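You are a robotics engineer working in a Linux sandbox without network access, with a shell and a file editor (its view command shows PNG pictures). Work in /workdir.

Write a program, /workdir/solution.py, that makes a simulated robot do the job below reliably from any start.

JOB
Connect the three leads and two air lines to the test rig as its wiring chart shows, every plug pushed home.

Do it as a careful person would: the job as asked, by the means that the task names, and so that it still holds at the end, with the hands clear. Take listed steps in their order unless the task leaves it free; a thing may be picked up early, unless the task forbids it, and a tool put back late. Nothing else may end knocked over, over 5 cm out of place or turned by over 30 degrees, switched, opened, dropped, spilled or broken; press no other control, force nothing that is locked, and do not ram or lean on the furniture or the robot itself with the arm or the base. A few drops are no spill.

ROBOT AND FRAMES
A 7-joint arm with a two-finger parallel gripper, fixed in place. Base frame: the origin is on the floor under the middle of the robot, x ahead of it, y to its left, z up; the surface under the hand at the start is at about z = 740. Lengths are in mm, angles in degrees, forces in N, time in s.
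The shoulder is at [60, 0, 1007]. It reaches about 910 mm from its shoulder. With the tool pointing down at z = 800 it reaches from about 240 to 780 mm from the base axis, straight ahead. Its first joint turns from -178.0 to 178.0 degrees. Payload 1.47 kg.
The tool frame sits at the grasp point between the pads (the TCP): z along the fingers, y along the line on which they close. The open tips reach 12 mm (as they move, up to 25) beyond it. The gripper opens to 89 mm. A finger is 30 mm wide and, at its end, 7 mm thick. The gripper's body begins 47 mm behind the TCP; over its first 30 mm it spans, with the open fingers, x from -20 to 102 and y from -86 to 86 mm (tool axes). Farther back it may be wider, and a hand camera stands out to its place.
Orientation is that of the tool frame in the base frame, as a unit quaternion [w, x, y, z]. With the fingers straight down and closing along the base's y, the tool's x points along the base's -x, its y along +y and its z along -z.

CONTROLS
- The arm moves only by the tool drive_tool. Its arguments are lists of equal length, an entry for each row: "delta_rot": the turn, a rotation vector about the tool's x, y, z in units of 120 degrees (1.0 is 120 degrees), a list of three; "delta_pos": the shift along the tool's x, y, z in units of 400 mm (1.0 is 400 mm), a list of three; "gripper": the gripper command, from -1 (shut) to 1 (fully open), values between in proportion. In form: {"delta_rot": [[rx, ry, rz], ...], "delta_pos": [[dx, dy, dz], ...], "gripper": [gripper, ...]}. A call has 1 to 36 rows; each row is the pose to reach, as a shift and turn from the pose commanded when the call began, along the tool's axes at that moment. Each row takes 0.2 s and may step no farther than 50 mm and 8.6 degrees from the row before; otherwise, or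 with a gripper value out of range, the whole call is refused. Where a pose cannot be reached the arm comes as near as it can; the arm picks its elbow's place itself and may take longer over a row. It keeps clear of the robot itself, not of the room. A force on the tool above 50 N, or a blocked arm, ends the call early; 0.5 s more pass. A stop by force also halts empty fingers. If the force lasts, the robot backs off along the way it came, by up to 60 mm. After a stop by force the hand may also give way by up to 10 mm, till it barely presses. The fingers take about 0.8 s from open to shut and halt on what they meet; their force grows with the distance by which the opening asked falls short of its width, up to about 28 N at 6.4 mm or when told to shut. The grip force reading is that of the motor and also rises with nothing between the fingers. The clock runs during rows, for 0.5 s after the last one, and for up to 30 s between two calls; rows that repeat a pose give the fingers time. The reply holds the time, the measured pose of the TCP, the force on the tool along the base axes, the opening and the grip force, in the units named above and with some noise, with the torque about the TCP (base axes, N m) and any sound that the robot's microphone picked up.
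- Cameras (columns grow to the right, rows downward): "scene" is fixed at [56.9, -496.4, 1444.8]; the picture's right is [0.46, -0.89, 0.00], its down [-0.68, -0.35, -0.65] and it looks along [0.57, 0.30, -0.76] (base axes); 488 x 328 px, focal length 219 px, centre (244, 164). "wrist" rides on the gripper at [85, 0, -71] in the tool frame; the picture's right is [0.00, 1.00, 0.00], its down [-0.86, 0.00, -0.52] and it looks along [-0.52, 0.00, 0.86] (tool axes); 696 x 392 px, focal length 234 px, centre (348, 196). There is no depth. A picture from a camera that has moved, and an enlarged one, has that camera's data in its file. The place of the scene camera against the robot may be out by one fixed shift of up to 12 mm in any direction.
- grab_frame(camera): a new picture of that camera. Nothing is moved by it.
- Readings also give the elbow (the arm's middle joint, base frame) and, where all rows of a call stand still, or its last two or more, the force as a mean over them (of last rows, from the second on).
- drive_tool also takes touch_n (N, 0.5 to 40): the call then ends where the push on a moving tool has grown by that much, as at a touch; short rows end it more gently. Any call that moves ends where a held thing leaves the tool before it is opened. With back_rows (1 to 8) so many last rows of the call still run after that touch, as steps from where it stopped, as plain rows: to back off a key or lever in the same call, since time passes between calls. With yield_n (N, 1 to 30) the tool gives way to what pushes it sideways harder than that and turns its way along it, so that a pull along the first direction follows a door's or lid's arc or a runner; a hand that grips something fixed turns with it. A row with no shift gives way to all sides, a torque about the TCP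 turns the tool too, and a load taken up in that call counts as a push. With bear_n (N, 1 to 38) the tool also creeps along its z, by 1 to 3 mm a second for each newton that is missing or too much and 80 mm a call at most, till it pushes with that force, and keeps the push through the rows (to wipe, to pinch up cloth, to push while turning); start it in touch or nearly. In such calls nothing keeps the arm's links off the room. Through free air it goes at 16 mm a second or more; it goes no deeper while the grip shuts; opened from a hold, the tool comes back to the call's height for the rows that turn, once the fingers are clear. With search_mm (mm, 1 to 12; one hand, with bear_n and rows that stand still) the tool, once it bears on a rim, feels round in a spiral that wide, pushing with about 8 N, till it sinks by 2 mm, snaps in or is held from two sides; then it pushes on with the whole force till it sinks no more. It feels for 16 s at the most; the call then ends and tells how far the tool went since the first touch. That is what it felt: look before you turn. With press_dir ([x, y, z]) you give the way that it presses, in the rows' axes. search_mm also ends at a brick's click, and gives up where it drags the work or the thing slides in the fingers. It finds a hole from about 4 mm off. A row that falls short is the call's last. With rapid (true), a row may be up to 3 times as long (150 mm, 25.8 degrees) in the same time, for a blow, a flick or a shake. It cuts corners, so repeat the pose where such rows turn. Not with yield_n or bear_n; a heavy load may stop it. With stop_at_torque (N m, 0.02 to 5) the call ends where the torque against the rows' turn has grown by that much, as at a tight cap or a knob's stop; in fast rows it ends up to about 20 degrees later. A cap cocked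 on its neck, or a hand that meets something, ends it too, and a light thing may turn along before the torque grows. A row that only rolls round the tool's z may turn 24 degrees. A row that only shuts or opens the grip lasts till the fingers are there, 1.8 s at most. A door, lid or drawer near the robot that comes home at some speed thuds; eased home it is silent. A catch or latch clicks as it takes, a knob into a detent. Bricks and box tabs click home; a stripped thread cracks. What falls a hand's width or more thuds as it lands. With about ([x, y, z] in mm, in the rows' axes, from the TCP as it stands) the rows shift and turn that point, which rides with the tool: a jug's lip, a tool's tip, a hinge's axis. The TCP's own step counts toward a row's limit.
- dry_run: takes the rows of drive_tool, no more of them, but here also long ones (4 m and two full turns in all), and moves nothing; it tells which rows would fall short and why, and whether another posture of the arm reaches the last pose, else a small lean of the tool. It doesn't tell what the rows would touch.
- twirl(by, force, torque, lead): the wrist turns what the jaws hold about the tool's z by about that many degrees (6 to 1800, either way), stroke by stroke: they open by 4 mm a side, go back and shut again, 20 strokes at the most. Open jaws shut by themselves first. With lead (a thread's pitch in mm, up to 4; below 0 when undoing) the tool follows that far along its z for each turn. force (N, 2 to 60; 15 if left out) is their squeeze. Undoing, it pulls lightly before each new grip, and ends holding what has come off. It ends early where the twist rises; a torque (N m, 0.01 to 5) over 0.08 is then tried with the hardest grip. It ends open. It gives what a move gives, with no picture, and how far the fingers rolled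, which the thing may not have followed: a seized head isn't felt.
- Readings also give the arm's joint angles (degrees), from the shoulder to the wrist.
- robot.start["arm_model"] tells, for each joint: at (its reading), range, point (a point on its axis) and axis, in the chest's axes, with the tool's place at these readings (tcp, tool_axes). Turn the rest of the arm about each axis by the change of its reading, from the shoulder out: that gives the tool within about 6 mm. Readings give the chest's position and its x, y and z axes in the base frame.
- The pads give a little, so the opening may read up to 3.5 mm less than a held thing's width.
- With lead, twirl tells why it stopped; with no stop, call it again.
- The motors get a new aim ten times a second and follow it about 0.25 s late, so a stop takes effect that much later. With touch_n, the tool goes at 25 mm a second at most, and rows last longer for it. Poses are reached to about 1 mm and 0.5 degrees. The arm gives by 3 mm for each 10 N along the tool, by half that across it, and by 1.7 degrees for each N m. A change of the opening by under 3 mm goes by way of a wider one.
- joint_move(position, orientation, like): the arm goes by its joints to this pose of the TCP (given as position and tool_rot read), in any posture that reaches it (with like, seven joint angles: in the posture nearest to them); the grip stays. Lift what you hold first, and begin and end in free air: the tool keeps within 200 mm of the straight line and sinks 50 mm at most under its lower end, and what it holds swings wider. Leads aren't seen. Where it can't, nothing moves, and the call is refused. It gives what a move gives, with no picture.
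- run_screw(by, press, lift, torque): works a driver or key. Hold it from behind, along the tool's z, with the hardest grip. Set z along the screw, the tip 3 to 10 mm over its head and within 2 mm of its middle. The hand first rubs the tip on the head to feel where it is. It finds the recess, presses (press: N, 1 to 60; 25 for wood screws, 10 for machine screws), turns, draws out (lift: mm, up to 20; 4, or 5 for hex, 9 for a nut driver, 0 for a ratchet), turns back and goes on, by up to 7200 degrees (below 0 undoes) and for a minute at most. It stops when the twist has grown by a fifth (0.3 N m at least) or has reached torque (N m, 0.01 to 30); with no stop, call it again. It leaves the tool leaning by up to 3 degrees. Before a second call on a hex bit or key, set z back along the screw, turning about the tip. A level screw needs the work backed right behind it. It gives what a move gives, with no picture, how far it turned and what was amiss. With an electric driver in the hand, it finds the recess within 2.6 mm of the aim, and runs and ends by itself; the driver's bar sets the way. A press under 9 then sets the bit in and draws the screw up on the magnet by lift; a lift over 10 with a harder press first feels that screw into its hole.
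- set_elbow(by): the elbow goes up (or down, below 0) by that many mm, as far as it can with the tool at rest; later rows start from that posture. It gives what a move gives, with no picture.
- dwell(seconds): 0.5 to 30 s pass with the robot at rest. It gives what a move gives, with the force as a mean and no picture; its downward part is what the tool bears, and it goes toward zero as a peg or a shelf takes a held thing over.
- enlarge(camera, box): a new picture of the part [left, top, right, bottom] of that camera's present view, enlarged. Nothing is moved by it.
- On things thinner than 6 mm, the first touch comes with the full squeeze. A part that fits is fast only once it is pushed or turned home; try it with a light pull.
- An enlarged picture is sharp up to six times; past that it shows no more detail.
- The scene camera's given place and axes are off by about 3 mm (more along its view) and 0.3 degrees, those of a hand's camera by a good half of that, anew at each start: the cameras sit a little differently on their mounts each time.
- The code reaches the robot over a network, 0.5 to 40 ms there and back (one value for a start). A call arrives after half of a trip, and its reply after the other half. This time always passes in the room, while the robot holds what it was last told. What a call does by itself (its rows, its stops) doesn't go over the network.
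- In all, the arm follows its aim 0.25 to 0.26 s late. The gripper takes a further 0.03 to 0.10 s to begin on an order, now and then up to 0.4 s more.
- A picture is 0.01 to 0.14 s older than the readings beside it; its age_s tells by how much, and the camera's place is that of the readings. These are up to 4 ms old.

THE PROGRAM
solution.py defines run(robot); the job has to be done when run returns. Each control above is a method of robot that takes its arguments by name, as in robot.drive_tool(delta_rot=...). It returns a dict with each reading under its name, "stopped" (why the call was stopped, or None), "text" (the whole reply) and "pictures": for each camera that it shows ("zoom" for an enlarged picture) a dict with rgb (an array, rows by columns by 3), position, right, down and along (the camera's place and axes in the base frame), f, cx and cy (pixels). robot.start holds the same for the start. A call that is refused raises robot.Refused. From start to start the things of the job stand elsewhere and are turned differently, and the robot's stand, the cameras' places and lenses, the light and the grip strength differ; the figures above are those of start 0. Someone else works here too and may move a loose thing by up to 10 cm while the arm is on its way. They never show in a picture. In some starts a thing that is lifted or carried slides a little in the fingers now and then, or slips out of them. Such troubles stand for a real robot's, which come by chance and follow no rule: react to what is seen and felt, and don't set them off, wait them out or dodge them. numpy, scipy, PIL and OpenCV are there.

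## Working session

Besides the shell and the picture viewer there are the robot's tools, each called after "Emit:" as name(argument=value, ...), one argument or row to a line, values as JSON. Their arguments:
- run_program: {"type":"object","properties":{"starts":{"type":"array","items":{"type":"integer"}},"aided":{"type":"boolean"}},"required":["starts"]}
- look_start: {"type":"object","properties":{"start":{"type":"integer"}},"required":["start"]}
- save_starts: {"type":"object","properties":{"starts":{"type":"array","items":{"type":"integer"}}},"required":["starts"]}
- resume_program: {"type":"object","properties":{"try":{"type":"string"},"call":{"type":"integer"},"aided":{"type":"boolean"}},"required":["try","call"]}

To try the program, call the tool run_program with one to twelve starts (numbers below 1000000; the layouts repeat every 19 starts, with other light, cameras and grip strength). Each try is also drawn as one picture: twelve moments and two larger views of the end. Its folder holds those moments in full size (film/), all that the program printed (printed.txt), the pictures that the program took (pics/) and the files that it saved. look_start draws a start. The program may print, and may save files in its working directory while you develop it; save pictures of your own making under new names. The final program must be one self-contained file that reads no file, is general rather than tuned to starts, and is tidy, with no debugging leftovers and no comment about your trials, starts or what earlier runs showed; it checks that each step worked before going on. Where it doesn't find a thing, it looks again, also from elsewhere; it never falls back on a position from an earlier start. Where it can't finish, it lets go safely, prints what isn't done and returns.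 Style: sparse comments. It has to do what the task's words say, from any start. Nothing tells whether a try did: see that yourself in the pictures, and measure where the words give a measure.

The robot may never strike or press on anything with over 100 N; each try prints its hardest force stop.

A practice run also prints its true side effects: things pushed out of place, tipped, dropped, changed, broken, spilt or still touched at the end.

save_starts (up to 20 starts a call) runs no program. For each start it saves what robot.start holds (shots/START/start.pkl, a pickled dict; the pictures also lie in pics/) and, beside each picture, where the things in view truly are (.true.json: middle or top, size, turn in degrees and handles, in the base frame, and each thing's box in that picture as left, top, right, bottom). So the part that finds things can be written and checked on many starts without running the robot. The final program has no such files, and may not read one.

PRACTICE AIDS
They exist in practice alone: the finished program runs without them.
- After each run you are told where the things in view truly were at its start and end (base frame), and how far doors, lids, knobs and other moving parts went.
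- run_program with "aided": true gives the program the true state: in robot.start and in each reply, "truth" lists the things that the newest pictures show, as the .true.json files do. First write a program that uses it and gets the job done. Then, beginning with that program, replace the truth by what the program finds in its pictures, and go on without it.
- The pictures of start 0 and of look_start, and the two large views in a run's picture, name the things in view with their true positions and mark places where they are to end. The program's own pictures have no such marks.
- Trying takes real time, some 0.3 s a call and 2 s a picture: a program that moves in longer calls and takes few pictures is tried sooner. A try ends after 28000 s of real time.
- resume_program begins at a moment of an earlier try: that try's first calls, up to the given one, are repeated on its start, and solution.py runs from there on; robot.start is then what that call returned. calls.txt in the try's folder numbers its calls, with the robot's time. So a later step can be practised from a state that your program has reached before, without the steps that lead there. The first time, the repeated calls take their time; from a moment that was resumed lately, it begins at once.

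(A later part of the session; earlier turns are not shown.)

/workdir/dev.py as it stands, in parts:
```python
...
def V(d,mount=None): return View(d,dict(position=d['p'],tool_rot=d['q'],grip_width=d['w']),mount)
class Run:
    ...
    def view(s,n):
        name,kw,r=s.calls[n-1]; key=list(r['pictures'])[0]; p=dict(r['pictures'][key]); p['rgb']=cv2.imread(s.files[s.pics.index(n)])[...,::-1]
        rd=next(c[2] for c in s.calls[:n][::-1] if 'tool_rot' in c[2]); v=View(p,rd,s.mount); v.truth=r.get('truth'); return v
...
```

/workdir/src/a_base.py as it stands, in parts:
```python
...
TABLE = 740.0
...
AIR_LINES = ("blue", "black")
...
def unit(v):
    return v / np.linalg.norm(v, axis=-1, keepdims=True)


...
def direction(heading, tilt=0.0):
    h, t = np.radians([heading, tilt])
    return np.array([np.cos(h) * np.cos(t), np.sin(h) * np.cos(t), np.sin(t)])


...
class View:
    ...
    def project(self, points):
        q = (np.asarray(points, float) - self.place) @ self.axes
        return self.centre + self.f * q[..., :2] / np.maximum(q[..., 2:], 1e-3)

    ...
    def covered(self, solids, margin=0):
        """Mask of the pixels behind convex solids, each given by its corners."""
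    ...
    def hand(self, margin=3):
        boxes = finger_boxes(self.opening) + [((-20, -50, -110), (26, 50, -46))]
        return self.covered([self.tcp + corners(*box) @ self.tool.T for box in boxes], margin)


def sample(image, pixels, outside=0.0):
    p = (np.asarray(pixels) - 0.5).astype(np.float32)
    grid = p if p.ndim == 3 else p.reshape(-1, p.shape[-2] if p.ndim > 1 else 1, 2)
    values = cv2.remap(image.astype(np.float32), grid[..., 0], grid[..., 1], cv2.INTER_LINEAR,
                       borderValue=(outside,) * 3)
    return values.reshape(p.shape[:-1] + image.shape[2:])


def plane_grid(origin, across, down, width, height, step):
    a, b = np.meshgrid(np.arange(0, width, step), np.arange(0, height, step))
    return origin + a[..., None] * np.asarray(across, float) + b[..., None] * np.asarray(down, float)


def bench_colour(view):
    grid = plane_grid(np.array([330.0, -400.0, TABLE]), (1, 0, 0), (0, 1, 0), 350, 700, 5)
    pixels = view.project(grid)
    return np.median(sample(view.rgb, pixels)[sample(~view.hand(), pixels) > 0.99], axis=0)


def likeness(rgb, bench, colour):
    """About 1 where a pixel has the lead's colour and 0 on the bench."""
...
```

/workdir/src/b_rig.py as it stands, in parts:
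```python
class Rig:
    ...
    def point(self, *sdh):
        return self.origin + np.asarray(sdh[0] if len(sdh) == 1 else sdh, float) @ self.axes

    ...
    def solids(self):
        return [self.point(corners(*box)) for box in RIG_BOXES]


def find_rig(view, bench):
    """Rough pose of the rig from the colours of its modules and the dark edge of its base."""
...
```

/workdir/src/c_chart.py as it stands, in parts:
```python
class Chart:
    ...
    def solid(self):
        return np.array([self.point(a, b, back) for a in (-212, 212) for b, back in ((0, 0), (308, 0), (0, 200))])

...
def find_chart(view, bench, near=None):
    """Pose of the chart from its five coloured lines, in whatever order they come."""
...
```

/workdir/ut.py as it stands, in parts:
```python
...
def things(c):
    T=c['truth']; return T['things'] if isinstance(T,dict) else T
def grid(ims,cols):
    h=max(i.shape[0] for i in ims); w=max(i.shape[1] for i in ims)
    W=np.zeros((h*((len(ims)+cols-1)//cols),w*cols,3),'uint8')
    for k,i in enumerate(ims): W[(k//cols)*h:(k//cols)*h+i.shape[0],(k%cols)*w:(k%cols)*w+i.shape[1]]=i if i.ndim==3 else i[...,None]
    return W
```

```bash
cd /workdir && cat src/f_job.py
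```

```text
class Trouble(Exception):
    pass


def grasp_point(plug):
    return plug.point(np.array([GRASP_BACK, 0.0, 0.0])) + GRASP_RISE * UP


class Job:
    def __init__(self, robot):
        self.robot = robot
        self.hand = Hand(robot)
        self.bench = self.rig = self.chart = self.wiring = self.held = self.ground = None
        self.seated = {}
        self.passed_over = []

    # Moving about

    def clearance(self, position, yaw, pitch=0.0, points=None):
        """Least distance of the hand from the rig and the chart."""
        points = position + (hand_points(GRASP_OPENING) if points is None else points) @ tool_axes(yaw, pitch).T
        local = self.rig.local(points)
        gaps = [np.linalg.norm(np.maximum(np.maximum(np.array(low) - local, local - high), 0), axis=1).min()
                for low, high in RIG_BOXES]
        return min(gaps + [self.chart.distance(points).min()])

    def travel(self, position, yaw, pitch=0.0):
        """Takes the empty hand to a pose in free air, rising as far as the way there needs."""
        hand = self.hand
        points = hand_points(hand.opening)
        start, goal = np.array([*hand.position, hand.yaw, hand.pitch]), np.array([*pulled_in(position), yaw, pitch])
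        for height in np.arange(860, 1130, 30):
            route = [start] + [np.array([*pulled_in(np.array([*p[:2], height])), *p[3:]])
                               for p in (start, goal) if p[2] < height - 5] + [goal]
            room = min(25, *(self.clearance(p[:3], *p[3:], points) - 1 for p in (start, goal)))
            if all(self.clearance(p[:3], *p[3:], points) >= room
                   for a, b in zip(route, route[1:]) for p in np.linspace(a, b, 14)):
                break
        for pose in route[1:]:
            if not hand.move(pose[:3], *pose[3:]):
                raise Trouble("the arm did not get there")

    def look_down(self, s, d, turn, span=0.0):
        """A picture from high above, with the camera over (s, d) and facing by turn from the rig's heading."""
        heading = self.rig.heading + turn
        position = pulled_in(self.rig.point(s, d, 385) - self.hand.camera_offset(heading))
        self.travel(position, easiest_yaw(position, heading))
        if self.chart.distance(position[None] - 80 * UP)[0] > 240:
            self.hand.straighten()
        return self.hand.look()

    # Getting to know the bench

    def find_fixtures(self):
        hand = self.hand
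        hand.move(np.array([*hand.position[:2], max(hand.position[2], 1060.0)]))
        for x, y, z, pitch in ((430, -60, 1060, 0), (420, -60, 1170, 25), (400, 90, 1130, 10), (400, -240, 1130, 10),
                               (480, -60, 1150, 0), (330, -60, 1100, 15)):
            position = np.array([x, y, z], float)
            hand.move(position, 0.0, pitch)
            view = hand.look()
            self.bench = bench_colour(view) if self.bench is None else self.bench
            self.rig = self.rig or find_rig(view, self.bench)
            self.chart = (pitch > 0 and find_chart(view, self.bench)) or self.chart
            if self.rig and self.chart:
                return
        raise Trouble("the rig or its chart was not found")

    def study_chart(self):
        hand, readings = self.hand, []
        for back, aside in ((370, 0), (400, 50), (400, -50), (340, 0), (440, 0)):
            middle, heading = self.chart.point(0.0, 140.0), self.chart.pose[2]
            camera = middle - back * direction(heading) + aside * direction(heading + 90) + 0.8 * back * UP
            self.travel(camera - hand.camera_offset(heading, 35), heading, 35)
            view = hand.look(middle, 340)
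            self.chart = find_chart(view, self.bench, self.chart) or self.chart
            wiring = read_chart(view, self.chart)
            log("chart", self.chart.pose, wiring)  # DEBUG
            if wiring and wiring in readings:
                self.wiring = wiring
                return
            readings.append(wiring)
        raise Trouble("the chart could not be read")

    def study_rig(self):
        """Measures the sockets from several sides, which also shows how the camera sits on the hand."""
        hand, views = self.hand, []
        for s, turn, away, h in ((340, 25, 150, 175), (320, -25, 150, 175), (210, 0, 190, 230), (80, 30, 150, 175),
                                 (130, 10, 130, 170), (380, 0, 130, 170), (230, -15, 170, 200)):
            target, heading = self.rig.point(s, 0, SOCKET_H), self.rig.heading + turn
            camera = self.rig.point(s, 0, h) - away * direction(heading)
            self.travel(camera - hand.camera_offset(heading, 12), heading, 12)
            views.append(hand.look(target, 190))
            rings = [ring for view in views for ring in find_rings(view, self.rig, 12)]
            if len(views) >= 4 and len(rings) >= 8:
                rig, mount, misses = fit_rig(rings, self.rig, hand.mount)
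                good = [ring for ring, miss in zip(rings, misses) if miss < 0.5]
                log("rig", rig.origin, rig.heading, mount, len(rings), len(good), np.median(misses))  # DEBUG
                if len({name for _, name, _ in good}) >= 7 and len({id(view) for view, _, _ in good}) >= 4:
                    self.rig, hand.mount = rig, mount
                    return
        raise Trouble("the sockets could not be measured")

    # Finding plugs

    def examine(self, view, colour):
        """The view, its map of one colour, and the pixels where no loose plug can be seen."""
        seated = [self.rig.socket(name) + corners((-9, 0, -9), (9, BOOT, 9)) @ self.rig.axes for name in self.seated]
        hidden = view.hand(2) | view.covered(self.rig.solids() + [self.chart.solid()] + seated, 1)
        return view, likeness(view.rgb, self.bench, colour) * ~hidden, hidden

    def loose_plugs(self, look, colour):
        view, shade, _ = look
        return [plug for plug in spot_plugs(view, shade, colour)
                if self.rig.local(plug.middle)[1] < BENCH_DEPTH and unit(view.place - plug.middle)[2] > 0.55]

    def awkwardness(self, plug, view):
        """A cost for picking this plug: doubt about it, things beside it, and little room for the hand."""
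        point = grasp_point(plug)
        beside = np.array([(t, s, -4) for t in range(4, 39, 3) for s in (-21, -18, -15, -12, 12, 15, 18, 21)], float)
        clutter = sample(cable_map(view, self.bench), view.project(plug.point(beside))).mean()
        room = self.clearance(point, plug.heading)
        tried = sum(np.linalg.norm(plug.middle - place) < 15 for place in self.passed_over)
        return (3 * max(0.75 - plug.score, 0) + 4 * clutter + 0.05 * max(12 - room, 0) + 2 * (room < 1.5)
                + 0.7 * tried + 2 * (ceiling(point) < point[2]))

    def stations(self, colour):
        done = [SOCKETS[name] for name in self.wiring[colour] if name in self.seated]
        sides = [(-220, -10, -90), (640, -10, 90)][::-1 if colour in AIR_LINES else 1]
        front = [(s, 30, 180) for s in done or sorted((40, 400), reverse=colour in AIR_LINES)]
        behind = [(s, -190, 180) for s in sorted((40, 400), reverse=colour in AIR_LINES)]
        return front + sides + behind if done else sides[:1] + front + behind + sides[1:]

    def choose_plug(self, colours):
        """The loose plug of these colours that is best taken next, and the side on which its partner lies."""
        options = []
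        for station in self.stations(colours[0]):
            view = self.look_down(*station)
            for colour in colours:
                look = self.examine(view, colour)
                plugs = self.loose_plugs(look, colour)
                for plug in plugs:
                    others = [other for other in plugs if other is not plug]
                    side = np.sign((plug.middle - others[0].middle) @ plug.axes[1]) if others else 0
                    s, d, _ = self.rig.local(plug.middle)
                    turn = 0.3 * buried(look, plug) + np.hypot(max(-s, s - 425, 0), d - 100) / 1000
                    options.append((self.awkwardness(plug, view), turn, plug, side))
                    log("  option", colour, plug.middle, plug.heading, plug.score, options[-1][:2], side)  # DEBUG
            if any(option[0] < 1.0 for option in options):
                break
        if not options:
            raise Trouble("no loose plug was found")
        return min(options, key=lambda option: option[0] + option[1])[2:]

    def map_ground(self, colour):
        """Places on the bench before the rig, with their distance from anything but this lead."""
        view = self.look_down(np.mean([SOCKETS[name] for name in self.wiring[colour]]), 30, 180)
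        grid = plane_grid(self.rig.point(-300, 0, 2), self.rig.axes[0], self.rig.axes[1], 1030, BENCH_DEPTH, 2)
        others = cable_map(view, self.bench, colour) + view.hand()
        free = sample(others, view.project(grid), 1.0) < 0.35
        room = 2 * cv2.distanceTransform(free.astype(np.uint8), cv2.DIST_L2, 5)
        self.ground = grid[::3, ::3].reshape(-1, 3), room[::3, ::3].ravel()

    def plan_lead(self, colour, side):
        """The socket for the first plug, and a free place for the second to lie in meanwhile."""
        places, room = self.ground
        s, d, _ = self.rig.local(places).T
        left, right = sorted(self.wiring[colour], key=SOCKETS.get)
        plans = []
        for name, toward in ((left, 1), (right, -1)):
            aside = toward * (s - SOCKETS[name])
            value = np.minimum(room, 70) - 0.5 * np.abs(d - 115) - 0.3 * np.abs(aside - 190) + 15 * side * toward
            value[(aside < 110) | (aside > 240)] = -np.inf
            plans.append((value.max(), name, places[value.argmax()]))
        log("  plan", [(p[0], p[1], self.rig.local(p[2])) for p in plans], side)  # DEBUG
        return max(plans, key=lambda plan: plan[0])[1:]

    # Handling plugs

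    def measure(self, plug):
        """Looks at a loose plug from one side and then from over it; gives its exact pose."""
        hand, colour = self.hand, plug.colour
        turn = wrap(plug.heading - self.rig.heading)
        yaw = easiest_yaw(plug.middle, self.rig.heading + 0.9 * turn) + 0.1 * turn
        spots = [pulled_in(grasp_point(plug) + 110 * UP + aside * plug.axes[1]) for aside in (-75, 75)]
        self.travel(max(spots, key=lambda p: min(self.clearance(p, yaw), 40) + self.rig.local(p)[1] / 50
                        - abs(np.linalg.norm(p[:2]) - 520) / 20), yaw)
        looks = [self.examine(hand.look(plug.middle, 140), colour)]
        near = [p for p in self.loose_plugs(looks[0], colour) if np.linalg.norm(p.middle - plug.middle) < 30]
        plug = identify((near + [plug])[0], looks[0])
        log("  hover", plug.pose, plug.score, [p.score for p in near])  # DEBUG
        if plug.score < 0.45:
            raise Trouble("the plug is not where it was seen")
        point = grasp_point(plug)
        if self.clearance(point, plug.heading) < 1.0:
            raise Trouble("there is no room for the fingers")
        turn = wrap(plug.heading - self.rig.heading)
        yaw = easiest_yaw(plug.middle, self.rig.heading + 0.9 * turn) + 0.1 * turn
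        self.travel(point + 100 * UP, yaw)
        if not hand.move(point + 28 * UP, yaw):
            raise Trouble("the plug is out of reach")
        looks.append(self.examine(hand.look(plug.middle, 90), colour))
        anchor = np.array([*plug.front[:2], self.rig.origin[2] + RADIUS, plug.pose[3], 0.0])
        plug = fit_plug(plug, looks, anchor, ON_BENCH)
        log("  close", plug.pose, plug.score, truth(self.robot, plug))  # DEBUG
        if max(plug.front[2], (plug.front - BODY * plug.axis)[2]) < anchor[2] + 1.2:
            plug = fit_plug(plug, looks, anchor, FLAT)
        if fit_plug(plug, looks[1:], plug.pose, FLAT).score < 0.4:
            raise Trouble("the plug was not seen clearly")
        return plug

    def pick(self, plug):
        hand = self.hand
        self.passed_over.append(plug.middle)
        plug = self.measure(plug)
        point = grasp_point(plug)
        point[2] = max(point[2], self.rig.origin[2] + TIP + 1.7)
        yaw = hand.yaw + wrap(plug.heading - hand.yaw)
        if not hand.settle(point, yaw, touch_n=6.0) and np.linalg.norm(hand.position - point) > 2.5:
            raise Trouble("the fingers met something on the way down")
        hand.grip(0.0)
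        offset = (plug.front - hand.position) @ hand.turn
        self.held = Plug(plug.colour, [offset[0], 0.0, offset[2], 0.0, plug.tilt - hand.pitch])
        log("  gripped", hand.width, self.held.pose)  # DEBUG
        self.check_held()
        self.carry(hand.position + 45 * UP, touch_n=8.0)

    def held_plug(self):
        hand, held = self.hand, self.held
        return Plug(held.colour, [*(hand.position + hand.turn @ held.front), hand.yaw, held.tilt + hand.pitch])

    def check_held(self):
        hand = self.hand
        if not 12.5 < hand.width < 15.2:
            raise Trouble("the fingers do not hold the plug")
        expected = self.held_plug()
        view = hand.look(expected.middle, 70)
        look = (view, likeness(view.rgb, self.bench, expected.colour), np.zeros(view.rgb.shape[:2], bool))
        seen = fit_plug(expected, [look], expected.pose, IN_HAND)
        log("  held", (seen.front - expected.front) @ hand.turn, seen.pose[3:] - expected.pose[3:], seen.score,  # DEBUG
            truth(self.robot, expected, hand.turn), hand.width)  # DEBUG

    def carry(self, position, yaw=None, pitch=0.0, **options):
        arrived = self.hand.move(pulled_in(position), yaw, pitch, step=30.0, **options)
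        if self.hand.width < 12.5:
            raise Trouble("the plug slipped out")
        if not arrived:
            raise Trouble("the lead was held back")

    def socket_yaw(self, name):
        """The yaw for a socket that takes the least turning and that the wrist can reach."""
        yaw = self.hand.yaw + wrap(self.rig.heading - self.hand.yaw)
        socket = self.rig.socket(name)
        return yaw if abs(wrist_turn(socket, yaw)) < 226 else easiest_yaw(socket, yaw)

    def bring_lead(self, name, landing):
        """Lifts the whole lead by one plug, takes it round the rig, and lays the other plug down at landing."""
        def high(s, d):
            point = self.rig.point(s, d, 0)
            return np.array([*point[:2], np.clip(ceiling(point), 1120, HANG_HEIGHT)])

        s, d, _ = self.rig.local(pulled_in(high(*self.rig.local(self.hand.position)[:2])))
        if d < 40:
            s = min(s, -110) if s < 210 else max(s, 535)
        self.carry(high(s, d))
        if d < 40:
            self.carry(high(s, 70))
        s, d, _ = self.rig.local(landing)
        self.carry(high(s, d - HANG_BEHIND), easiest_yaw(self.rig.socket(name), self.rig.heading))
        self.hand.mean_force()
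        log("  hang", self.hand.position, self.hand.force, truth(self.robot, self.held_plug(), None, True))  # DEBUG
        self.carry(np.array([*self.hand.position[:2], TOUCH_DOWN]))
        self.carry(self.rig.point(SOCKETS[name], 75, 110))

    def bring_plug(self, name):
        s, d, _ = self.rig.local(self.hand.position)
        self.carry(self.rig.point(s, d, 115))
        if d < 70:
            self.carry(self.rig.point(s, 80, 115))
        self.carry(self.rig.point(SOCKETS[name], 80, 115), self.socket_yaw(name))

    def line_up(self, name, gap):
        """Sets the held plug in line with a socket, its pin this far from the face."""
        yaw, pitch = self.hand.yaw + wrap(self.rig.heading - self.hand.yaw), -self.held.tilt
        front = self.rig.socket(name) - (PIN[self.held.colour] + gap) * self.rig.inward
        if not self.hand.settle(front - tool_axes(yaw, pitch) @ tool_axes(0).T @ self.held.front, yaw, pitch, touch_n=8.0):
            raise Trouble("the plug met something before the socket")

    def gap(self):
        return self.rig.local(self.held_plug().front)[1]

    def load(self, pull):
        """Moves along the socket's axis till the hand pulls on the plug with about this force."""
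        for _ in range(4):
            force = self.hand.mean_force() @ self.rig.inward
            if abs(force - pull) < 0.9:
                break
            self.hand.shift(np.clip((force - pull) / STIFFNESS, -2.0 if force > -3 else -8.0, 3.0) * self.rig.inward)
        return self.hand.mean_force() @ self.rig.inward

    def insert(self, name):
        hand, inward, pin = self.hand, self.rig.inward, PIN[self.held.colour]
        self.line_up(name, 14.0)
        self.check_held()
        self.line_up(name, 2.5)
        hand.shift((pin + 12) * inward, touch_n=7.0)
        log("  push", self.gap(), hand.force, extra(hand))  # DEBUG
        snapped = "snap" in hand.reading["text"]
        if self.gap() > pin - 4.0:
            self.line_up(name, 2.5)
            hand.drive(np.zeros((3, 3)), bear_n=PUSH, search_mm=5.0, press_dir=(inward @ hand.tool).tolist())
        else:
            hand.drive(np.zeros((8, 3)), bear_n=PUSH, press_dir=(inward @ hand.tool).tolist())
        log("  home", self.gap(), hand.force, extra(hand))  # DEBUG
        snapped = snapped or "snap" in hand.reading["text"]
        pulling = self.load(3.0)
        log("  pull", pulling, self.gap(), snapped, extra(hand))  # DEBUG
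        if pulling < 1.5 or self.gap() > (4.0 if snapped else 0.5):
            hand.shift(-(pin + 8) * inward, touch_n=8.0)
            raise Trouble("the plug did not go home")
        self.load(-1.0)
        self.seated[name] = self.held.colour
        self.let_go()
        view = hand.look(self.rig.socket(name), 110)
        log("  seated", self.is_seated(view, name, self.seated[name]))  # DEBUG

    def is_seated(self, view, name, colour):
        expected = Plug(colour, [*self.rig.socket(name), self.rig.heading, 0.0])
        seen = fit_plug(expected, [(view, likeness(view.rgb, self.bench, colour), view.hand(2))], expected.pose, IN_SOCKET)
        log("   socket", name, self.rig.local(seen.front) - self.rig.local(expected.front), seen.pose[3:], seen.score, truth(self.robot, expected))  # DEBUG
        return seen.score > 0.3 and np.linalg.norm(seen.front - expected.front) < 2.5

    def let_go(self):
        hand = self.hand
        hand.grip(GRASP_OPENING)
        self.held = None
        hand.move(pulled_in(np.array([*hand.position[:2], max(hand.position[2], 875.0)])), None, hand.pitch)

    def set_down(self):
        """Lays a plug that is still held on a free part of the bench, and opens the hand."""
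        hand = self.hand
        if self.held is not None and hand.width > 3 and hand.position[2] > TABLE + 40:
            places, room = self.ground
            d = self.rig.local(places)[:, 1]
            value = np.minimum(room, 35) - 0.15 * np.linalg.norm((places - hand.position)[:, :2], axis=1) - 0.5 * np.abs(d - 100)
            place = places[value.argmax()]
            height = max(hand.position[2], 860.0)
            hand.move(pulled_in(np.array([*hand.position[:2], height])), step=30.0)
            hand.move(pulled_in(np.array([*place[:2], height])), step=30.0)
            hand.move(place + 55 * UP, step=30.0)
            hand.move(place + (TIP - 0.5) * UP, touch_n=3.0)
        self.let_go()

    def free_sockets(self, colour):
        return [name for name in self.wiring[colour] if name not in self.seated]

    def connect_one(self, colours):
        """Seats one more plug, finishing a lead that has been begun before starting on another."""
        begun = [colour for colour in colours if len(self.free_sockets(colour)) == 1]
        plug, side = self.choose_plug(begun[:1] or colours)
        log("plug", plug.colour, plug.middle, plug.heading)  # DEBUG
        if begun:
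            name = self.free_sockets(plug.colour)[0]
            self.pick(plug)
            self.bring_plug(name)
        else:
            self.map_ground(plug.colour)
            name, landing = self.plan_lead(plug.colour, side)
            self.pick(plug)
            self.bring_lead(name, landing)
        self.insert(name)
        self.passed_over = []

    def connect(self, colours):
        for _ in range(3):
            failures = 0
            while failures < 4:
                left = [colour for colour in colours if self.free_sockets(colour)]
                if not left:
                    return
                try:
                    self.connect_one(left)
                except (Trouble, self.robot.Refused) as trouble:
                    print("Trying again:", trouble)
                    log("TROUBLE", trouble, extra(self.hand))  # DEBUG
                    failures += 1
                    self.set_down()
            break

    def run(self):
        self.find_fixtures()
        self.study_chart()
        self.study_rig()
        self.hand.grip(GRASP_OPENING)
        self.connect([colour for colour in PIN if colour not in AIR_LINES])
        self.connect(AIR_LINES)
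        self.look_down(210, 30, 180)


def run(robot):
    robot = Proxy(robot)  # DEBUG
    job = Job(robot)
    try:
        job.run()
    except Trouble as trouble:
        print("Stopped:", trouble)
    finally:  # DEBUG
        robot.save()  # DEBUG
    missing = [name for name in SOCKETS if name not in job.seated]
    print("Not connected: " + ", ".join(missing) if missing else "All ten plugs are home.")
```

```bash
cd /workdir && ls runs && ls runs/011_start2 runs/011_start2/film && cat ut.py sh.py lg.sh t6.py
```

```text
002_start1
003_start0
004_start0
005_start0
006_start0
007_start0
007_start1
007_start2
007_start3
007_start4
007_start5
007_start6
007_start7
007_start8
007_start9
008_start10
008_start11
008_start12
008_start13
008_start14
008_start15
008_start16
008_start17
008_start18
009_start0
010_start0
011_start0
011_start1
011_start2
012_start0
012_start1
012_start2
runs/011_start2:
calls.pkl
calls.txt
film
film.png
log.txt
pics
printed.txt
solution.py

runs/011_start2/film:
00_0s.png
01_45s.png
02_69s.png
03_97s.png
04_147s.png
05_190s.png
06_259s.png
07_324s.png
08_427s.png
09_596s.png
10_655s.png
11_750s.png
import numpy as np, cv2, pickle, json
from lib0 import *
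def rect(c,o,u,v,nu,nv,res):
    a,b=np.meshgrid(np.arange(nu)*res,np.arange(nv)*res)
    P=np.array(o,float)+a[...,None]*np.array(u,float)+b[...,None]*np.array(v,float)
    uv=project(c,P).astype('float32')-0.5
    return cv2.remap(c['rgb'],uv[...,0],uv[...,1],cv2.INTER_LINEAR)
def sv(n,im): cv2.imwrite(n,np.ascontiguousarray(im)[...,::-1])
def ray(c,u,v):
    d=c['along']+c['right']*(u-c['cx'])/c['f']+c['down']*(v-c['cy'])/c['f']; return d/np.linalg.norm(d)
def tri(obs):
    A=np.zeros((3,3));b=np.zeros(3)
    for c,u,v in obs:
        d=ray(c,u,v);M=np.eye(3)-np.outer(d,d);A+=M;b+=M@c['position']
    return np.linalg.solve(A,b)
def load(path):
    c={k:(np.array(v) if isinstance(v,list) else v) for k,v in json.load(open(path+'.json')).items()}
    c['rgb']=cv2.imread(path+'.png')[...,::-1].copy(); return c
def ds(i):
    D=pickle.load(open(f'runs/{"007" if i<10 else "008"}_start{i}/log.pkl','rb')); o={}
    for d in D: o.setdefault(d['tag'],[]).append(d)
    return o
def things(c):
    T=c['truth']; return T['things'] if isinstance(T,dict) else T
def grid(ims,cols):
    h=max(i.shape[0] for i in ims); w=max(i.shape[1] for i in ims)
    W=np.zeros((h*((len(ims)+cols-1)//cols),w*cols,3),'uint8')
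    for k,i in enumerate(ims): W[(k//cols)*h:(k//cols)*h+i.shape[0],(k%cols)*w:(k%cols)*w+i.shape[1]]=i if i.ndim==3 else i[...,None]
    return W
from dev import *
import sys
ims=[]
for a in sys.argv[2:]:
    r,n=a.split(':'); R=Run(r)
    for k in n.split(','):
        k=max(p for p in R.pics if p<=int(k)); v=R.view(k); im=np.clip(v.rgb*1.25,0,255).astype('uint8'); im=np.ascontiguousarray(im[::-1,::-1] if v.size[0]==696 and v.place[2]<1400 else im)
        im=cv2.resize(im,None,fx=0.66,fy=0.66,interpolation=cv2.INTER_AREA); cv2.putText(im,f'{r[-7:]}:{k}',(3,14),0,0.5,(255,0,255),1); ims.append(im)
sv('v/a.png',grid(ims,int(sys.argv[1])))
#!/bin/bash
# lg.sh run pattern
grep -E "$2" runs/$1/log.txt | sed -E 's/stopped in row [0-9]+: the force on the tool changed[^)]*/TOUCH/; s/stopped in row [0-9]+: it sank[^)]*/SANK/; s/the tool went since the first touch/went/; s/mean force/mf/; s/; the commanded pose is now the measured one//; s/out of reach, approached as far as the arm can/OOR/; s/ \(1 is at the shoulder\)//; s/ +/ /g' | cut -c1-${3:-200}
from t5 import *
for i in range(19):
    D=ds(i); T=tplugs(D); v0=V(D['over'][0]); b=bench_colour(v0); rig=find_rig(v0,b); rig=Rig(round((rig.origin[0]-7-458)/50)*50+458,rig.origin[1]+5,0)
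    j=Job.__new__(Job); j.rig=rig; j.chart=find_chart(V(D['chart'][0]),b)
    s=''
    for t in T:
        p=grasp_point(t); c=j.clearance(p,t.heading); r=np.hypot(p[0]-60,p[1])
        s+=f' {t.colour[:3]}({rig.local(p)[0]:.0f},{rig.local(p)[1]:.0f})'+(f'C{c:.0f}' if c<15 else '')+(f'R{r:.0f}' if r>670 else '')
    print(i,s)
print(j.chart.distance(np.array([j.chart.point(0.,100.)-[50,0,0]])))
```

View /workdir/start0/pics/000_scene.png

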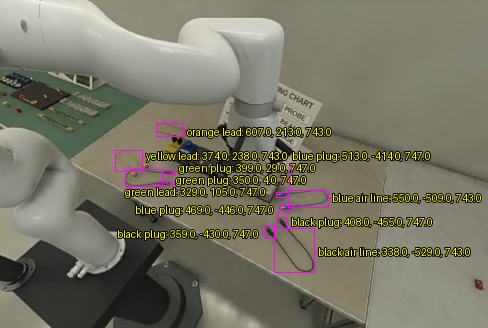

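View /workdir/runs/011_start2/film.png

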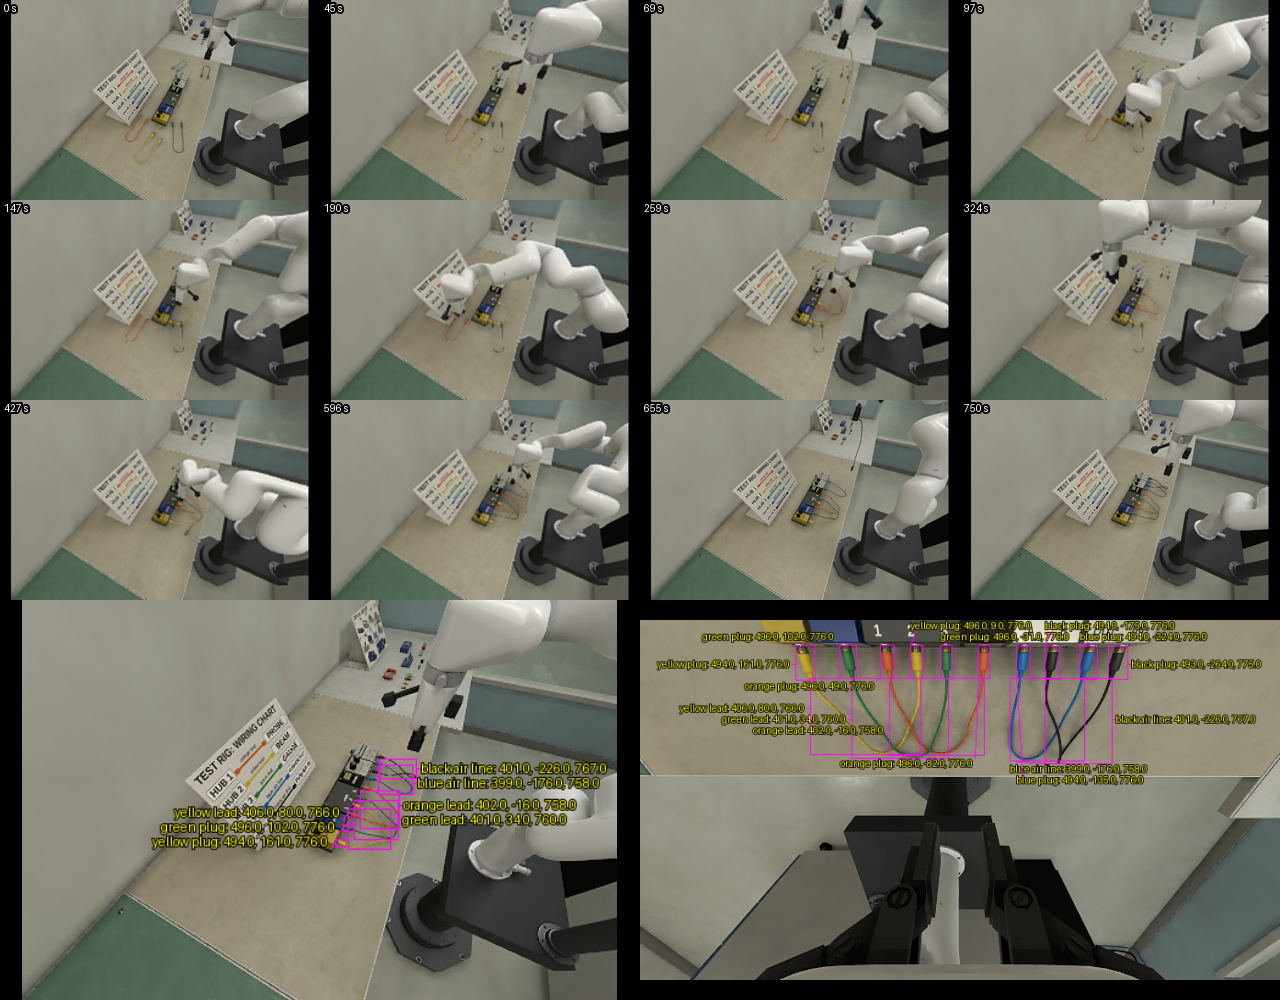

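```bash
cd /workdir && python t6.py 2>&1 | tail -22; cat runs/011_start2/printed.txt | head -60
```

```text
0  gre(53,112) gre(28,63)C13 yel(-89,129) yel(-79,75) ora(-56,-125)C4 ora(-58,-180) bla(501,102) bla(526,53) blu(516,-15) blu(484,-59)C0
1  gre(-71,120) gre(-45,72) yel(-107,11) yel(-123,-42) ora(-50,-109)C0 ora(-72,-160)C15 bla(509,152) bla(535,103) blu(487,40)C15 blu(492,-15)C12
2  gre(17,89) gre(-4,38)C0 yel(-134,4) yel(-121,-50) ora(-54,-128)C5 ora(-51,-183)C8 bla(542,145) bla(538,90) blu(515,-117) blu(531,-169)R719
3  gre(-29,59)C10 gre(4,15)C0 yel(-111,30) yel(-133,-20) ora(-50,-150)C10 ora(-54,-205) bla(424,150) bla(410,97) blu(532,-128) blu(555,-178)R671
4  gre(-6,104) gre(-5,49)C2 yel(-80,-4) yel(-83,-59) ora(-21,-135)C0 ora(-39,-187)R703 bla(554,121) bla(530,72) blu(468,24)C0 blu(482,-30)C0
5  gre(-102,126) gre(-88,73) yel(-69,20) yel(-89,-31) ora(-145,-99) ora(-141,-154)R675 bla(545,56) bla(578,12) blu(504,-127) blu(499,-182)R713
6  gre(25,158) gre(8,106) yel(-77,62) yel(-94,10) ora(-5,-193) ora(-35,-239) bla(396,147) bla(376,95) blu(500,-23) blu(515,-76)
7  gre(-79,130) gre(-70,76) yel(20,101) yel(5,49)C0 ora(-45,-118)C0 ora(-38,-172) bla(393,129) bla(392,74) blu(529,42) blu(520,-13)
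8  gre(-51,116) gre(-84,72) yel(-11,-125)C0 yel(17,-171)C12 ora(-130,-125) ora(-123,-179) bla(442,86) bla(410,41)C0 blu(511,-38) blu(507,-93)
9  gre(-123,107) gre(-115,52) yel(11,58)C9 yel(42,14)C0 ora(-105,-131)R684 ora(-83,-182)R723 bla(421,163) bla(425,108) blu(491,58) blu(499,4)
10  gre(-58,149) gre(-43,96) yel(-111,44) yel(-69,-2)C8 ora(-98,-93)C13 ora(-128,-136) bla(444,171) bla(429,118) blu(520,-171) blu(519,-226)R696
11  gre(1,128) gre(-11,74) yel(-62,19)C11 yel(-72,-35)C13 ora(-109,-196) ora(-116,-251)R686 bla(398,96) bla(401,41)C0 blu(522,34) blu(520,-17)
12  gre(-54,169) gre(-45,115) yel(-60,33)C14 yel(-78,-19) ora(-151,-18) ora(-140,-71) bla(437,160) bla(434,105) blu(492,-146) blu(502,-201)R688
13  gre(-118,166) gre(-92,116) yel(-92,68) yel(-93,14) ora(-142,-68) ora(-133,-122) bla(514,64) bla(508,9) blu(546,-72)R716 blu(570,-122)R770
14  gre(-76,166) gre(-85,112) yel(-86,50) yel(-65,-1)C4 ora(-9,-147)C0 ora(13,-198)C3 bla(453,80) bla(477,31)C9 blu(545,-41) blu(532,-95)
15  gre(-17,74) gre(-3,21)C0 yel(-134,6) yel(-124,-48) ora(-35,-108)C0 ora(-60,-157) bla(478,57) bla(496,5) blu(579,-40)R709 blu(566,-93)R738
16  gre(36,131) gre(26,77) yel(-85,62) yel(-109,13) ora(8,-118)C0 ora(5,-173) bla(466,77) bla(443,27)C0 blu(570,-49) blu(544,-97)
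17  gre(-113,121) gre(-114,65) yel(-1,118) yel(-7,63)C13 ora(-62,-15)C3 ora(-78,-68)C12 bla(548,69) bla(533,16) blu(522,-108) blu(516,-163)
18  gre(-84,125) gre(-77,70) yel(-142,28) yel(-129,-25) ora(-117,-129) ora(-99,-181) bla(423,164) bla(404,113) blu(475,68) blu(479,13)C2
[41.87]
Trying again: the fingers met something on the way down
Trying again: the lead was held back
All ten plugs are home.
```

```bash
cd /workdir && cat t5.py | head -30; cat > m2.py <<'E'
from t5 import *
ims=[]
cols=dict(orange=(255,120,0),yellow=(230,210,0),green=(0,170,70),blue=(30,80,255),black=(0,0,0))
for i in range(19):
    D=ds(i); v0=V(D['over'][0]); b=bench_colour(v0); rig=find_rig(v0,b)
    grid_=plane_grid(rig.point(-330,-330,3),rig.axes[0],rig.axes[1],1100,560,2.6)
    acc=np.zeros(grid_.shape,np.float32); best=np.full(grid_.shape[:2],-1.0)
    for tag in ('over','left','right'):
        for d in D.get(tag,[]):
            v=V(d); px=v.project(grid_); ok=sample(~v.hand(),px)>0.99
            w=unit(v.place-grid_)[...,2]*ok-(~ok); m=w>best; acc[m]=sample(v.rgb,px)[m]; best[m]=w[m]
    im=np.clip(acc/b*170,0,255).astype('uint8'); cv2.putText(im,str(i),(3,14),0,0.5,(255,0,255),1); ims.append(im)
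sv('v/a.png',grid(ims,4))
E
python m2.py
```

```text
from dev import *
def tplugs(D):
    o={}
    for k in ('over','left','right','chart'):
        for t in things(D[k][0]):
            if 'plug' in t['name']:
                c=t['name'].split()[0]; h=t['yaw']+90; o[(c,tuple(t['centre']))]=Plug(c,[*(np.array(t['centre'])+(14 if c in AIR_LINES else 12)*direction(h)),h,0])
    return list(o.values())
import sys
if __name__=='__main__':
  E=[]
  for i in range(19):
    D=ds(i); T=tplugs(D); v0=V(D['over'][0]); b=bench_colour(v0); rig=find_rig(v0,b); ch=find_chart(V(D['chart'][0]),b)
    s=''; t0=time.time(); seen=set()
    for k in ('left','right'):
        v=V(D[k][0]); hid=v.hand()|v.covered(rig.solids()+[ch.solid()],2)
        for c in PIN:
            sh=likeness(v.rgb,b,c)*~hid
            for p in [p for p in spot_plugs(v,sh,c) if unit(v.place-p.middle)[2]>0.55]:
                t=min((t for t in T if t.colour==c),key=lambda t:np.linalg.norm(t.middle-p.middle),default=None)
                if t is None or np.linalg.norm(t.middle-p.middle)>15: s+=f' FALSE {k} {c} {p.middle[:2].round()} {p.score:.2f};'
                else:
                    seen.add(id(t)); e=wrap(p.heading-t.heading); E.append((np.linalg.norm(t.middle-p.middle),abs(e),p.score))
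                    if abs(e)>20: s+=f' HEAD {k} {c} {p.middle[:2].round()} {e:.0f} {p.score:.2f};'
    s+=''.join(f' MISS {t.colour} {t.middle.round()};' for t in T if id(t) not in seen)
    print(i,'%.1f'%(time.time()-t0),len(T),s)
  print(np.percentile(E,[5,50,95],axis=0))
```

View /workdir/v/a.png

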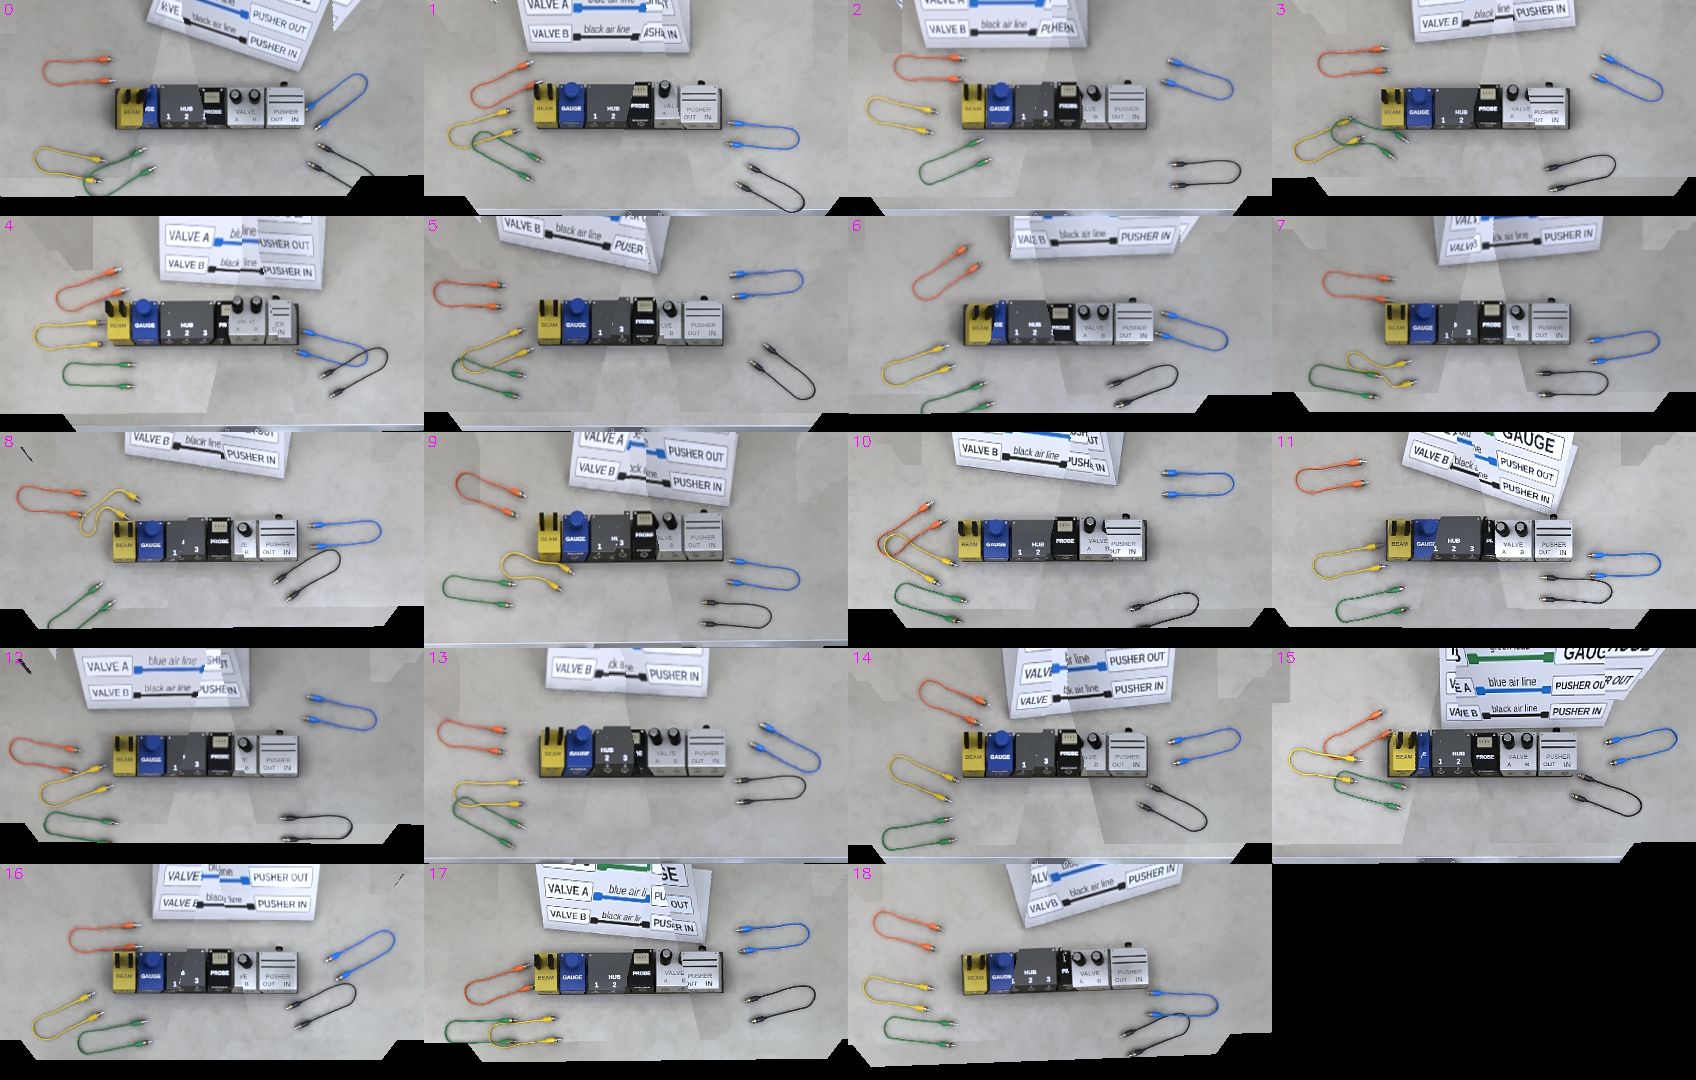

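```bash
cd /workdir && tail -55 solution.py; cat runs/011_start2/log.txt | head -5; ./lg.sh 011_start2 'plan|hang|plug |TROUBLE|!!' 230
```

```text
    return str(a)
def log(*a):
    with open('log.txt', 'a') as f: f.write('%3d ' % len(_P[0].calls) + ' '.join(_f(x) for x in a) + '\n')
def extra(hand):
    return [l for l in hand.reading['text'].split('\n') if l.split(':')[0] not in ('t','position','tool_rot','ft_force','ft_torque','grip_width','finger_force','joint angles','elbow','chest position','chest axes',"joints allow a turn about the tool's z of")]
def truth(robot, plug, turn=None, both=False):
    if both and 'truth' in robot.robot.start: robot.grab_frame(camera='scene')
    T = robot.truth
    if not T: return ''
    T = T['things'] if isinstance(T, dict) else T
    T = [t for t in T if t['name'] == plug.colour + ' plug']
    if not T: return ''
    if both: return [(np.array(t['centre']), t['yaw'] + 90, t['tilt']) for t in T]
    c = plug.front - (14 if plug.colour in AIR_LINES else 12) * plug.axis
    t = min(T, key=lambda t: np.linalg.norm(t['centre'] - c))
    e = t['centre'] - c
    return 'TRUE', e if turn is None else e @ turn, wrap(t['yaw'] + 90 - plug.heading), t['tilt']
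class Proxy:
    def __init__(s, robot):
        s.robot, s.calls, s.truth = robot, [], None; s.start = robot.start; s.Refused = robot.Refused; _P[0] = s
    def __getattr__(s, name):
        def call(**kw):
            o = getattr(s.robot, name)(**kw)
            if o.get('truth') and o.get('pictures'): s.truth = o['truth']
            r = {k: v for k, v in o.items() if k != 'pictures'}
            r['pictures'] = {k: {a: b for a, b in p.items() if a != 'rgb'} for k, p in (o.get('pictures') or {}).items()}
            s.calls.append((name, kw, r))
            if o.get('stopped') and 'touch_n' not in kw and 'bear_n' not in kw or 'short by' in o['text'] or 'heard' in o['text'] and 'snap' not in o['text']:
                log('  !!', name, o['position'], o['joint angles'], [l for l in o['text'].split('\n') if 'short' in l or 'heard' in l or 'stopped' in l])
            return o
        return call
    def save(s): _pk.dump(s.calls, open('calls.pkl', 'wb'))

def run(robot):
    robot = Proxy(robot); j = Job(robot); h = j.hand
    j.find_fixtures(); j.wiring={'green':('HUB 3','GAUGE'),'black':('VALVE B','PUSHER IN')}; j.study_rig(); h.grip(24.)
    col = 'black' if int(j.rig.origin[1]+5) // 50 % 2 == 0 else 'green'
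    plug, side = j.choose_plug([col]); j.map_ground(col); j.pick(plug); j.carry(np.array([*h.position[:2],1150.]))
    yaw = easiest_yaw(j.rig.point(200,0,0), 0.)
    log('EXP', col, side)
    for toward in (side, -side):
      s0 = 100 if toward > 0 else 360
      for ds, dl, path in ((190,115,'A'),(230,115,'A'),(265,115,'A'),(190,150,'A'),(230,150,'A'),(190,130,'B'),(240,130,'B'),(190,140,'C'),(240,140,'C'),(215,140,'D')):
        j.carry(j.rig.point(s0+toward*ds, dl-60, 450), yaw); robot.dwell(seconds=1.5)
        robot.grab_frame(camera='wrist'); hang=truth(robot,j.held_plug(),None,True)
        j.carry(np.array([*h.position[:2], 1090.]))
        if path=='B': j.carry(j.rig.point(s0,160,130))
        if path=='C': j.carry(j.rig.point(s0+toward*ds*0.6,-20,250))
        if path=='D': j.carry(j.rig.point(s0,45,200))
        j.carry(j.rig.point(s0,75 if path!='D' else 45,110)); j.carry(j.rig.point(s0,37,56))
        robot.grab_frame(camera='wrist'); T=truth(robot,j.held_plug(),None,True)
        f=lambda T:[(np.round((j.rig.local(c)-[s0,0,0])*[toward,1,1]),toward*wrap(y),t) for c,y,t in T if np.linalg.norm(c-h.position)>45]
        log('EXP', 'nat' if toward==side else 'anti', ds, dl, path, 'hang', [x[0] for x in f(hang)], 'end', f(T))
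        j.carry(j.rig.point(s0,75,110))
    robot.save()
  7 chart [719.5  73.8   0.2] {'orange': ('HUB 1', 'PROBE'), 'yellow': ('HUB 2', 'BEAM'), 'green': ('HUB 3', 'GAUGE'), 'blue': ('VALVE A', 'PUSHER OUT'), 'black': ('VALVE B', 'PUSHER IN')}
  9 chart [720.  74.   0.] {'orange': ('HUB 1', 'PROBE'), 'yellow': ('HUB 2', 'BEAM'), 'green': ('HUB 3', 'GAUGE'), 'blue': ('VALVE A', 'PUSHER OUT'), 'black': ('VALVE B', 'PUSHER IN')}
 17 rig [507.5 160.5 740.1] 0.03 [-0.1 -1.4 -1.1  0.1 -0.  -0. ] 12 12 0.04
 19 rig [507.7 160.5 740.1] -0.01 [ 0.1 -1.7 -1.1  0.  -0.1 -0. ] 19 18 0.09
 24   straighten (-23.30 33.10 78.10 84.70 -32.50 88.10 -36.20) (32.00 13.30 1.10 86.10 -0.50 80.80 -57.00)
 25 plug yellow [503. 288.5 747. ] -104.00
 27 plan ((53.90 BEAM [192. 114. 2.]) (46.01 HUB 2 [-36. 186. 2.])) -1.00
 42 hang [ 452.9 -31.1 1188.3] [ 0.8 0.3 -0.2] (([ 460. -31. 1169.] -1.00 90) ([354. -7. 865.] 166.00 8))
 52 push 3.07 [ 2.6 0.1 -0.9] (TOUCH)
 71 plug yellow [390.5 -31. 747. ] -72.00
 94 push 10.58 [0.4 1.8 0.2] (TOUCH)
118 plug orange [690.5 207.5 747. ] -96.00
120 plan ((83.90 HUB 1 [300. 114. 2.]) (13.36 PROBE [ 78. 114. 2.])) 1.00
137 hang [ 453.1 -139.4 1189.5] [ 0. -0.5 0.8] (([ 394. -129. 859.] 189.00 4) ([ 461. -139. 1170.] -1.00 90))
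146 push 2.82 [ 2.5 1. -0.8] (TOUCH)
161 plug orange [ 456.5 -172. 747. ] -48.00
184 push 3.44 [ 2.2 0.4 -0.7] (TOUCH)
201 plug green [417.5 147.5 747. ] -64.00
203 plan ((29.51 GAUGE [294. 126. 2.]) (60.50 HUB 3 [-42. 132. 2.])) -1.00
209 TROUBLE the fingers met something on the way down (TOUCH)
224 plug green [417.5 147.5 747. ] -64.00
226 plan ((44.51 GAUGE [294. 126. 2.]) (34.63 HUB 3 [ -6. 180. 2.])) 0
239 !! drive_tool (417.00 144.10 876.30) (5.80 -9.70 15.50 143.60 5.50 44.30 -97.00) (heard: thud stopped in row 8: the force on the tool passed its limit at 77 N (the readings are from after the stop))
239 TROUBLE the lead was held back (heard: thud stops so far: 1, the hardest at 77 N stopped in row 8: the force on the tool passed its limit at 77 N (the readings are from after the stop))
247 plug green [315.5 116. 747. ] -96.00
249 plan ((28.12 GAUGE [294. 120. 2.]) (60.50 HUB 3 [-42. 132. 2.])) -1.00
264 hang [ 435.4 202.3 1189.4] [ 0.6 0. -0.7] (([ 443. 202. 1170.] 0.00 91) ([373. 208. 854.] 181.00 3))
274 push 3.17 [ 2.2 0. -0.3] (stops so far: 1, the hardest at 77 N TOUCH)
297 plug green [377. 170. 747.] 72.00
317 push 12.93 [-0.6 0.9 0. ] (stops so far: 1, the hardest at 77 N TOUCH)
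340 plug blue [ 626. -350.5 747. ] 72.00
342 plan ((73.70 VALVE A [450. 114. 2.]) (9.54 PUSHER OUT [270. 114. 2.])) 1.00
356 hang [ 453.5 -288.9 1190.5] [-0.3 -0.1 -0.9] (([ 461. -289. 1170.] 1.00 90) ([ 406. -303. 858.] 193.00 7))
363 push 5.55 [ 2.6 -1. -1.4] (stops so far: 1, the hardest at 77 N TOUCH)
380 plug blue [ 510.5 -352. 747. ] -48.00
400 push 2.69 [ 4.9 -0.4 -2.7] (stops so far: 1, the hardest at 77 N TOUCH)
416 plug black [ 419. -374.5 747. ] 96.00
419 plan ((53.90 VALVE B [528. 114. 2.]) (43.96 PUSHER IN [258. 114. 2.])) -1.00
435 hang [ 453.7 -367.6 1189.7] [-0.3 -0.5 -1.4] (([ 360. -323. 874.] 168.00 11) ([ 461. -367. 1171.] 1.00 90))
444 push 5.06 [ 1.6 -1.1 -0.8] (stops so far: 1, the hardest at 77 N TOUCH)
466 plug black [ 426.5 -373. 747. ] -64.00
487 push 4.10 [ 2.3 0.9 -2.1] (stops so far: 1, the hardest at 77 N TOUCH)
```

```bash
cd /workdir
cat > t9.py <<'E'
from t5 import *
def crossings(view, shades):
    grid = plane_grid(np.array([230.0, -700.0, TABLE + 4]), (1, 0, 0), (0, 1, 0), 620, 1300, 1.0)
    px = view.project(grid)
    flat = {c: sample(s, px).clip(0, 1) for c, s in shades.items()}
    out = {}
    for a, A in flat.items():
        on = np.argwhere(A > 0.55)[:, ::-1]
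        for b, B in flat.items():
            if a == b: continue
            steps = np.array([r * direction(h)[:2] for r in (5, 7, 10) for h in range(0, 180, 10)])
            if not len(on): out[a, b] = 0; continue
            both = np.minimum(sample(B, on[:, None] + 0.5 + steps), sample(B, on[:, None] + 0.5 - steps)).max(1)
            out[a, b] = int((both > 0.45).sum())
    return out
for i in range(19):
    D=ds(i); v0=V(D['over'][0]); b=bench_colour(v0); rig=find_rig(v0,b); ch=find_chart(V(D['chart'][0]),b)
    s=''
    for k,cs in (('left',('orange','yellow','green')),('right',AIR_LINES)):
        v=V(D[k][0]); hid=v.hand()|v.covered(rig.solids()+[ch.solid()],2)
        o=crossings(v,{c:likeness(v.rgb,b,c)*~hid for c in cs})
        s+=' '.join(f'{a[:3]}>{c[:3]}:{n}' for (a,c),n in o.items() if n)+' | '
        s+=' '.join(f"{t['name'][:3]}{t['centre'][2]:.0f}" for t in things(D[k][0]) if t['name'].split()[0] in cs and 'plug' not in t['name'] and t['centre'][2]>743.6)+' || '
    print(i,s)
print(v.place,v.f)
E
python t9.py
```

```text
0  | gre747 ||  |  || 
1 yel>gre:7 | gre744 ||  |  || 
2  |  ||  |  || 
3 gre>yel:5 | gre752 ||  |  || 
4  |  || bla>blu:13 | bla745 || 
5 yel>gre:1 | gre745 ||  |  || 
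6  |  ||  |  || 
7  |  ||  |  || 
8  |  ||  |  || 
9  | yel747 ||  |  || 
10 ora>yel:35 yel>ora:44 | yel744 ora744 ||  |  || 
11  |  ||  |  || 
12  |  ||  |  || 
13  | gre744 yel744 ||  |  || 
14  |  ||  |  || 
15 ora>yel:32 yel>ora:55 yel>gre:14 | yel744 ||  |  || 
16  |  ||  |  || 
17  |  ||  |  || 
18  |  || blu>bla:27 bla>blu:1 | blu745 || 
[ 394.1 -278.7 1131.1] 233.7
```

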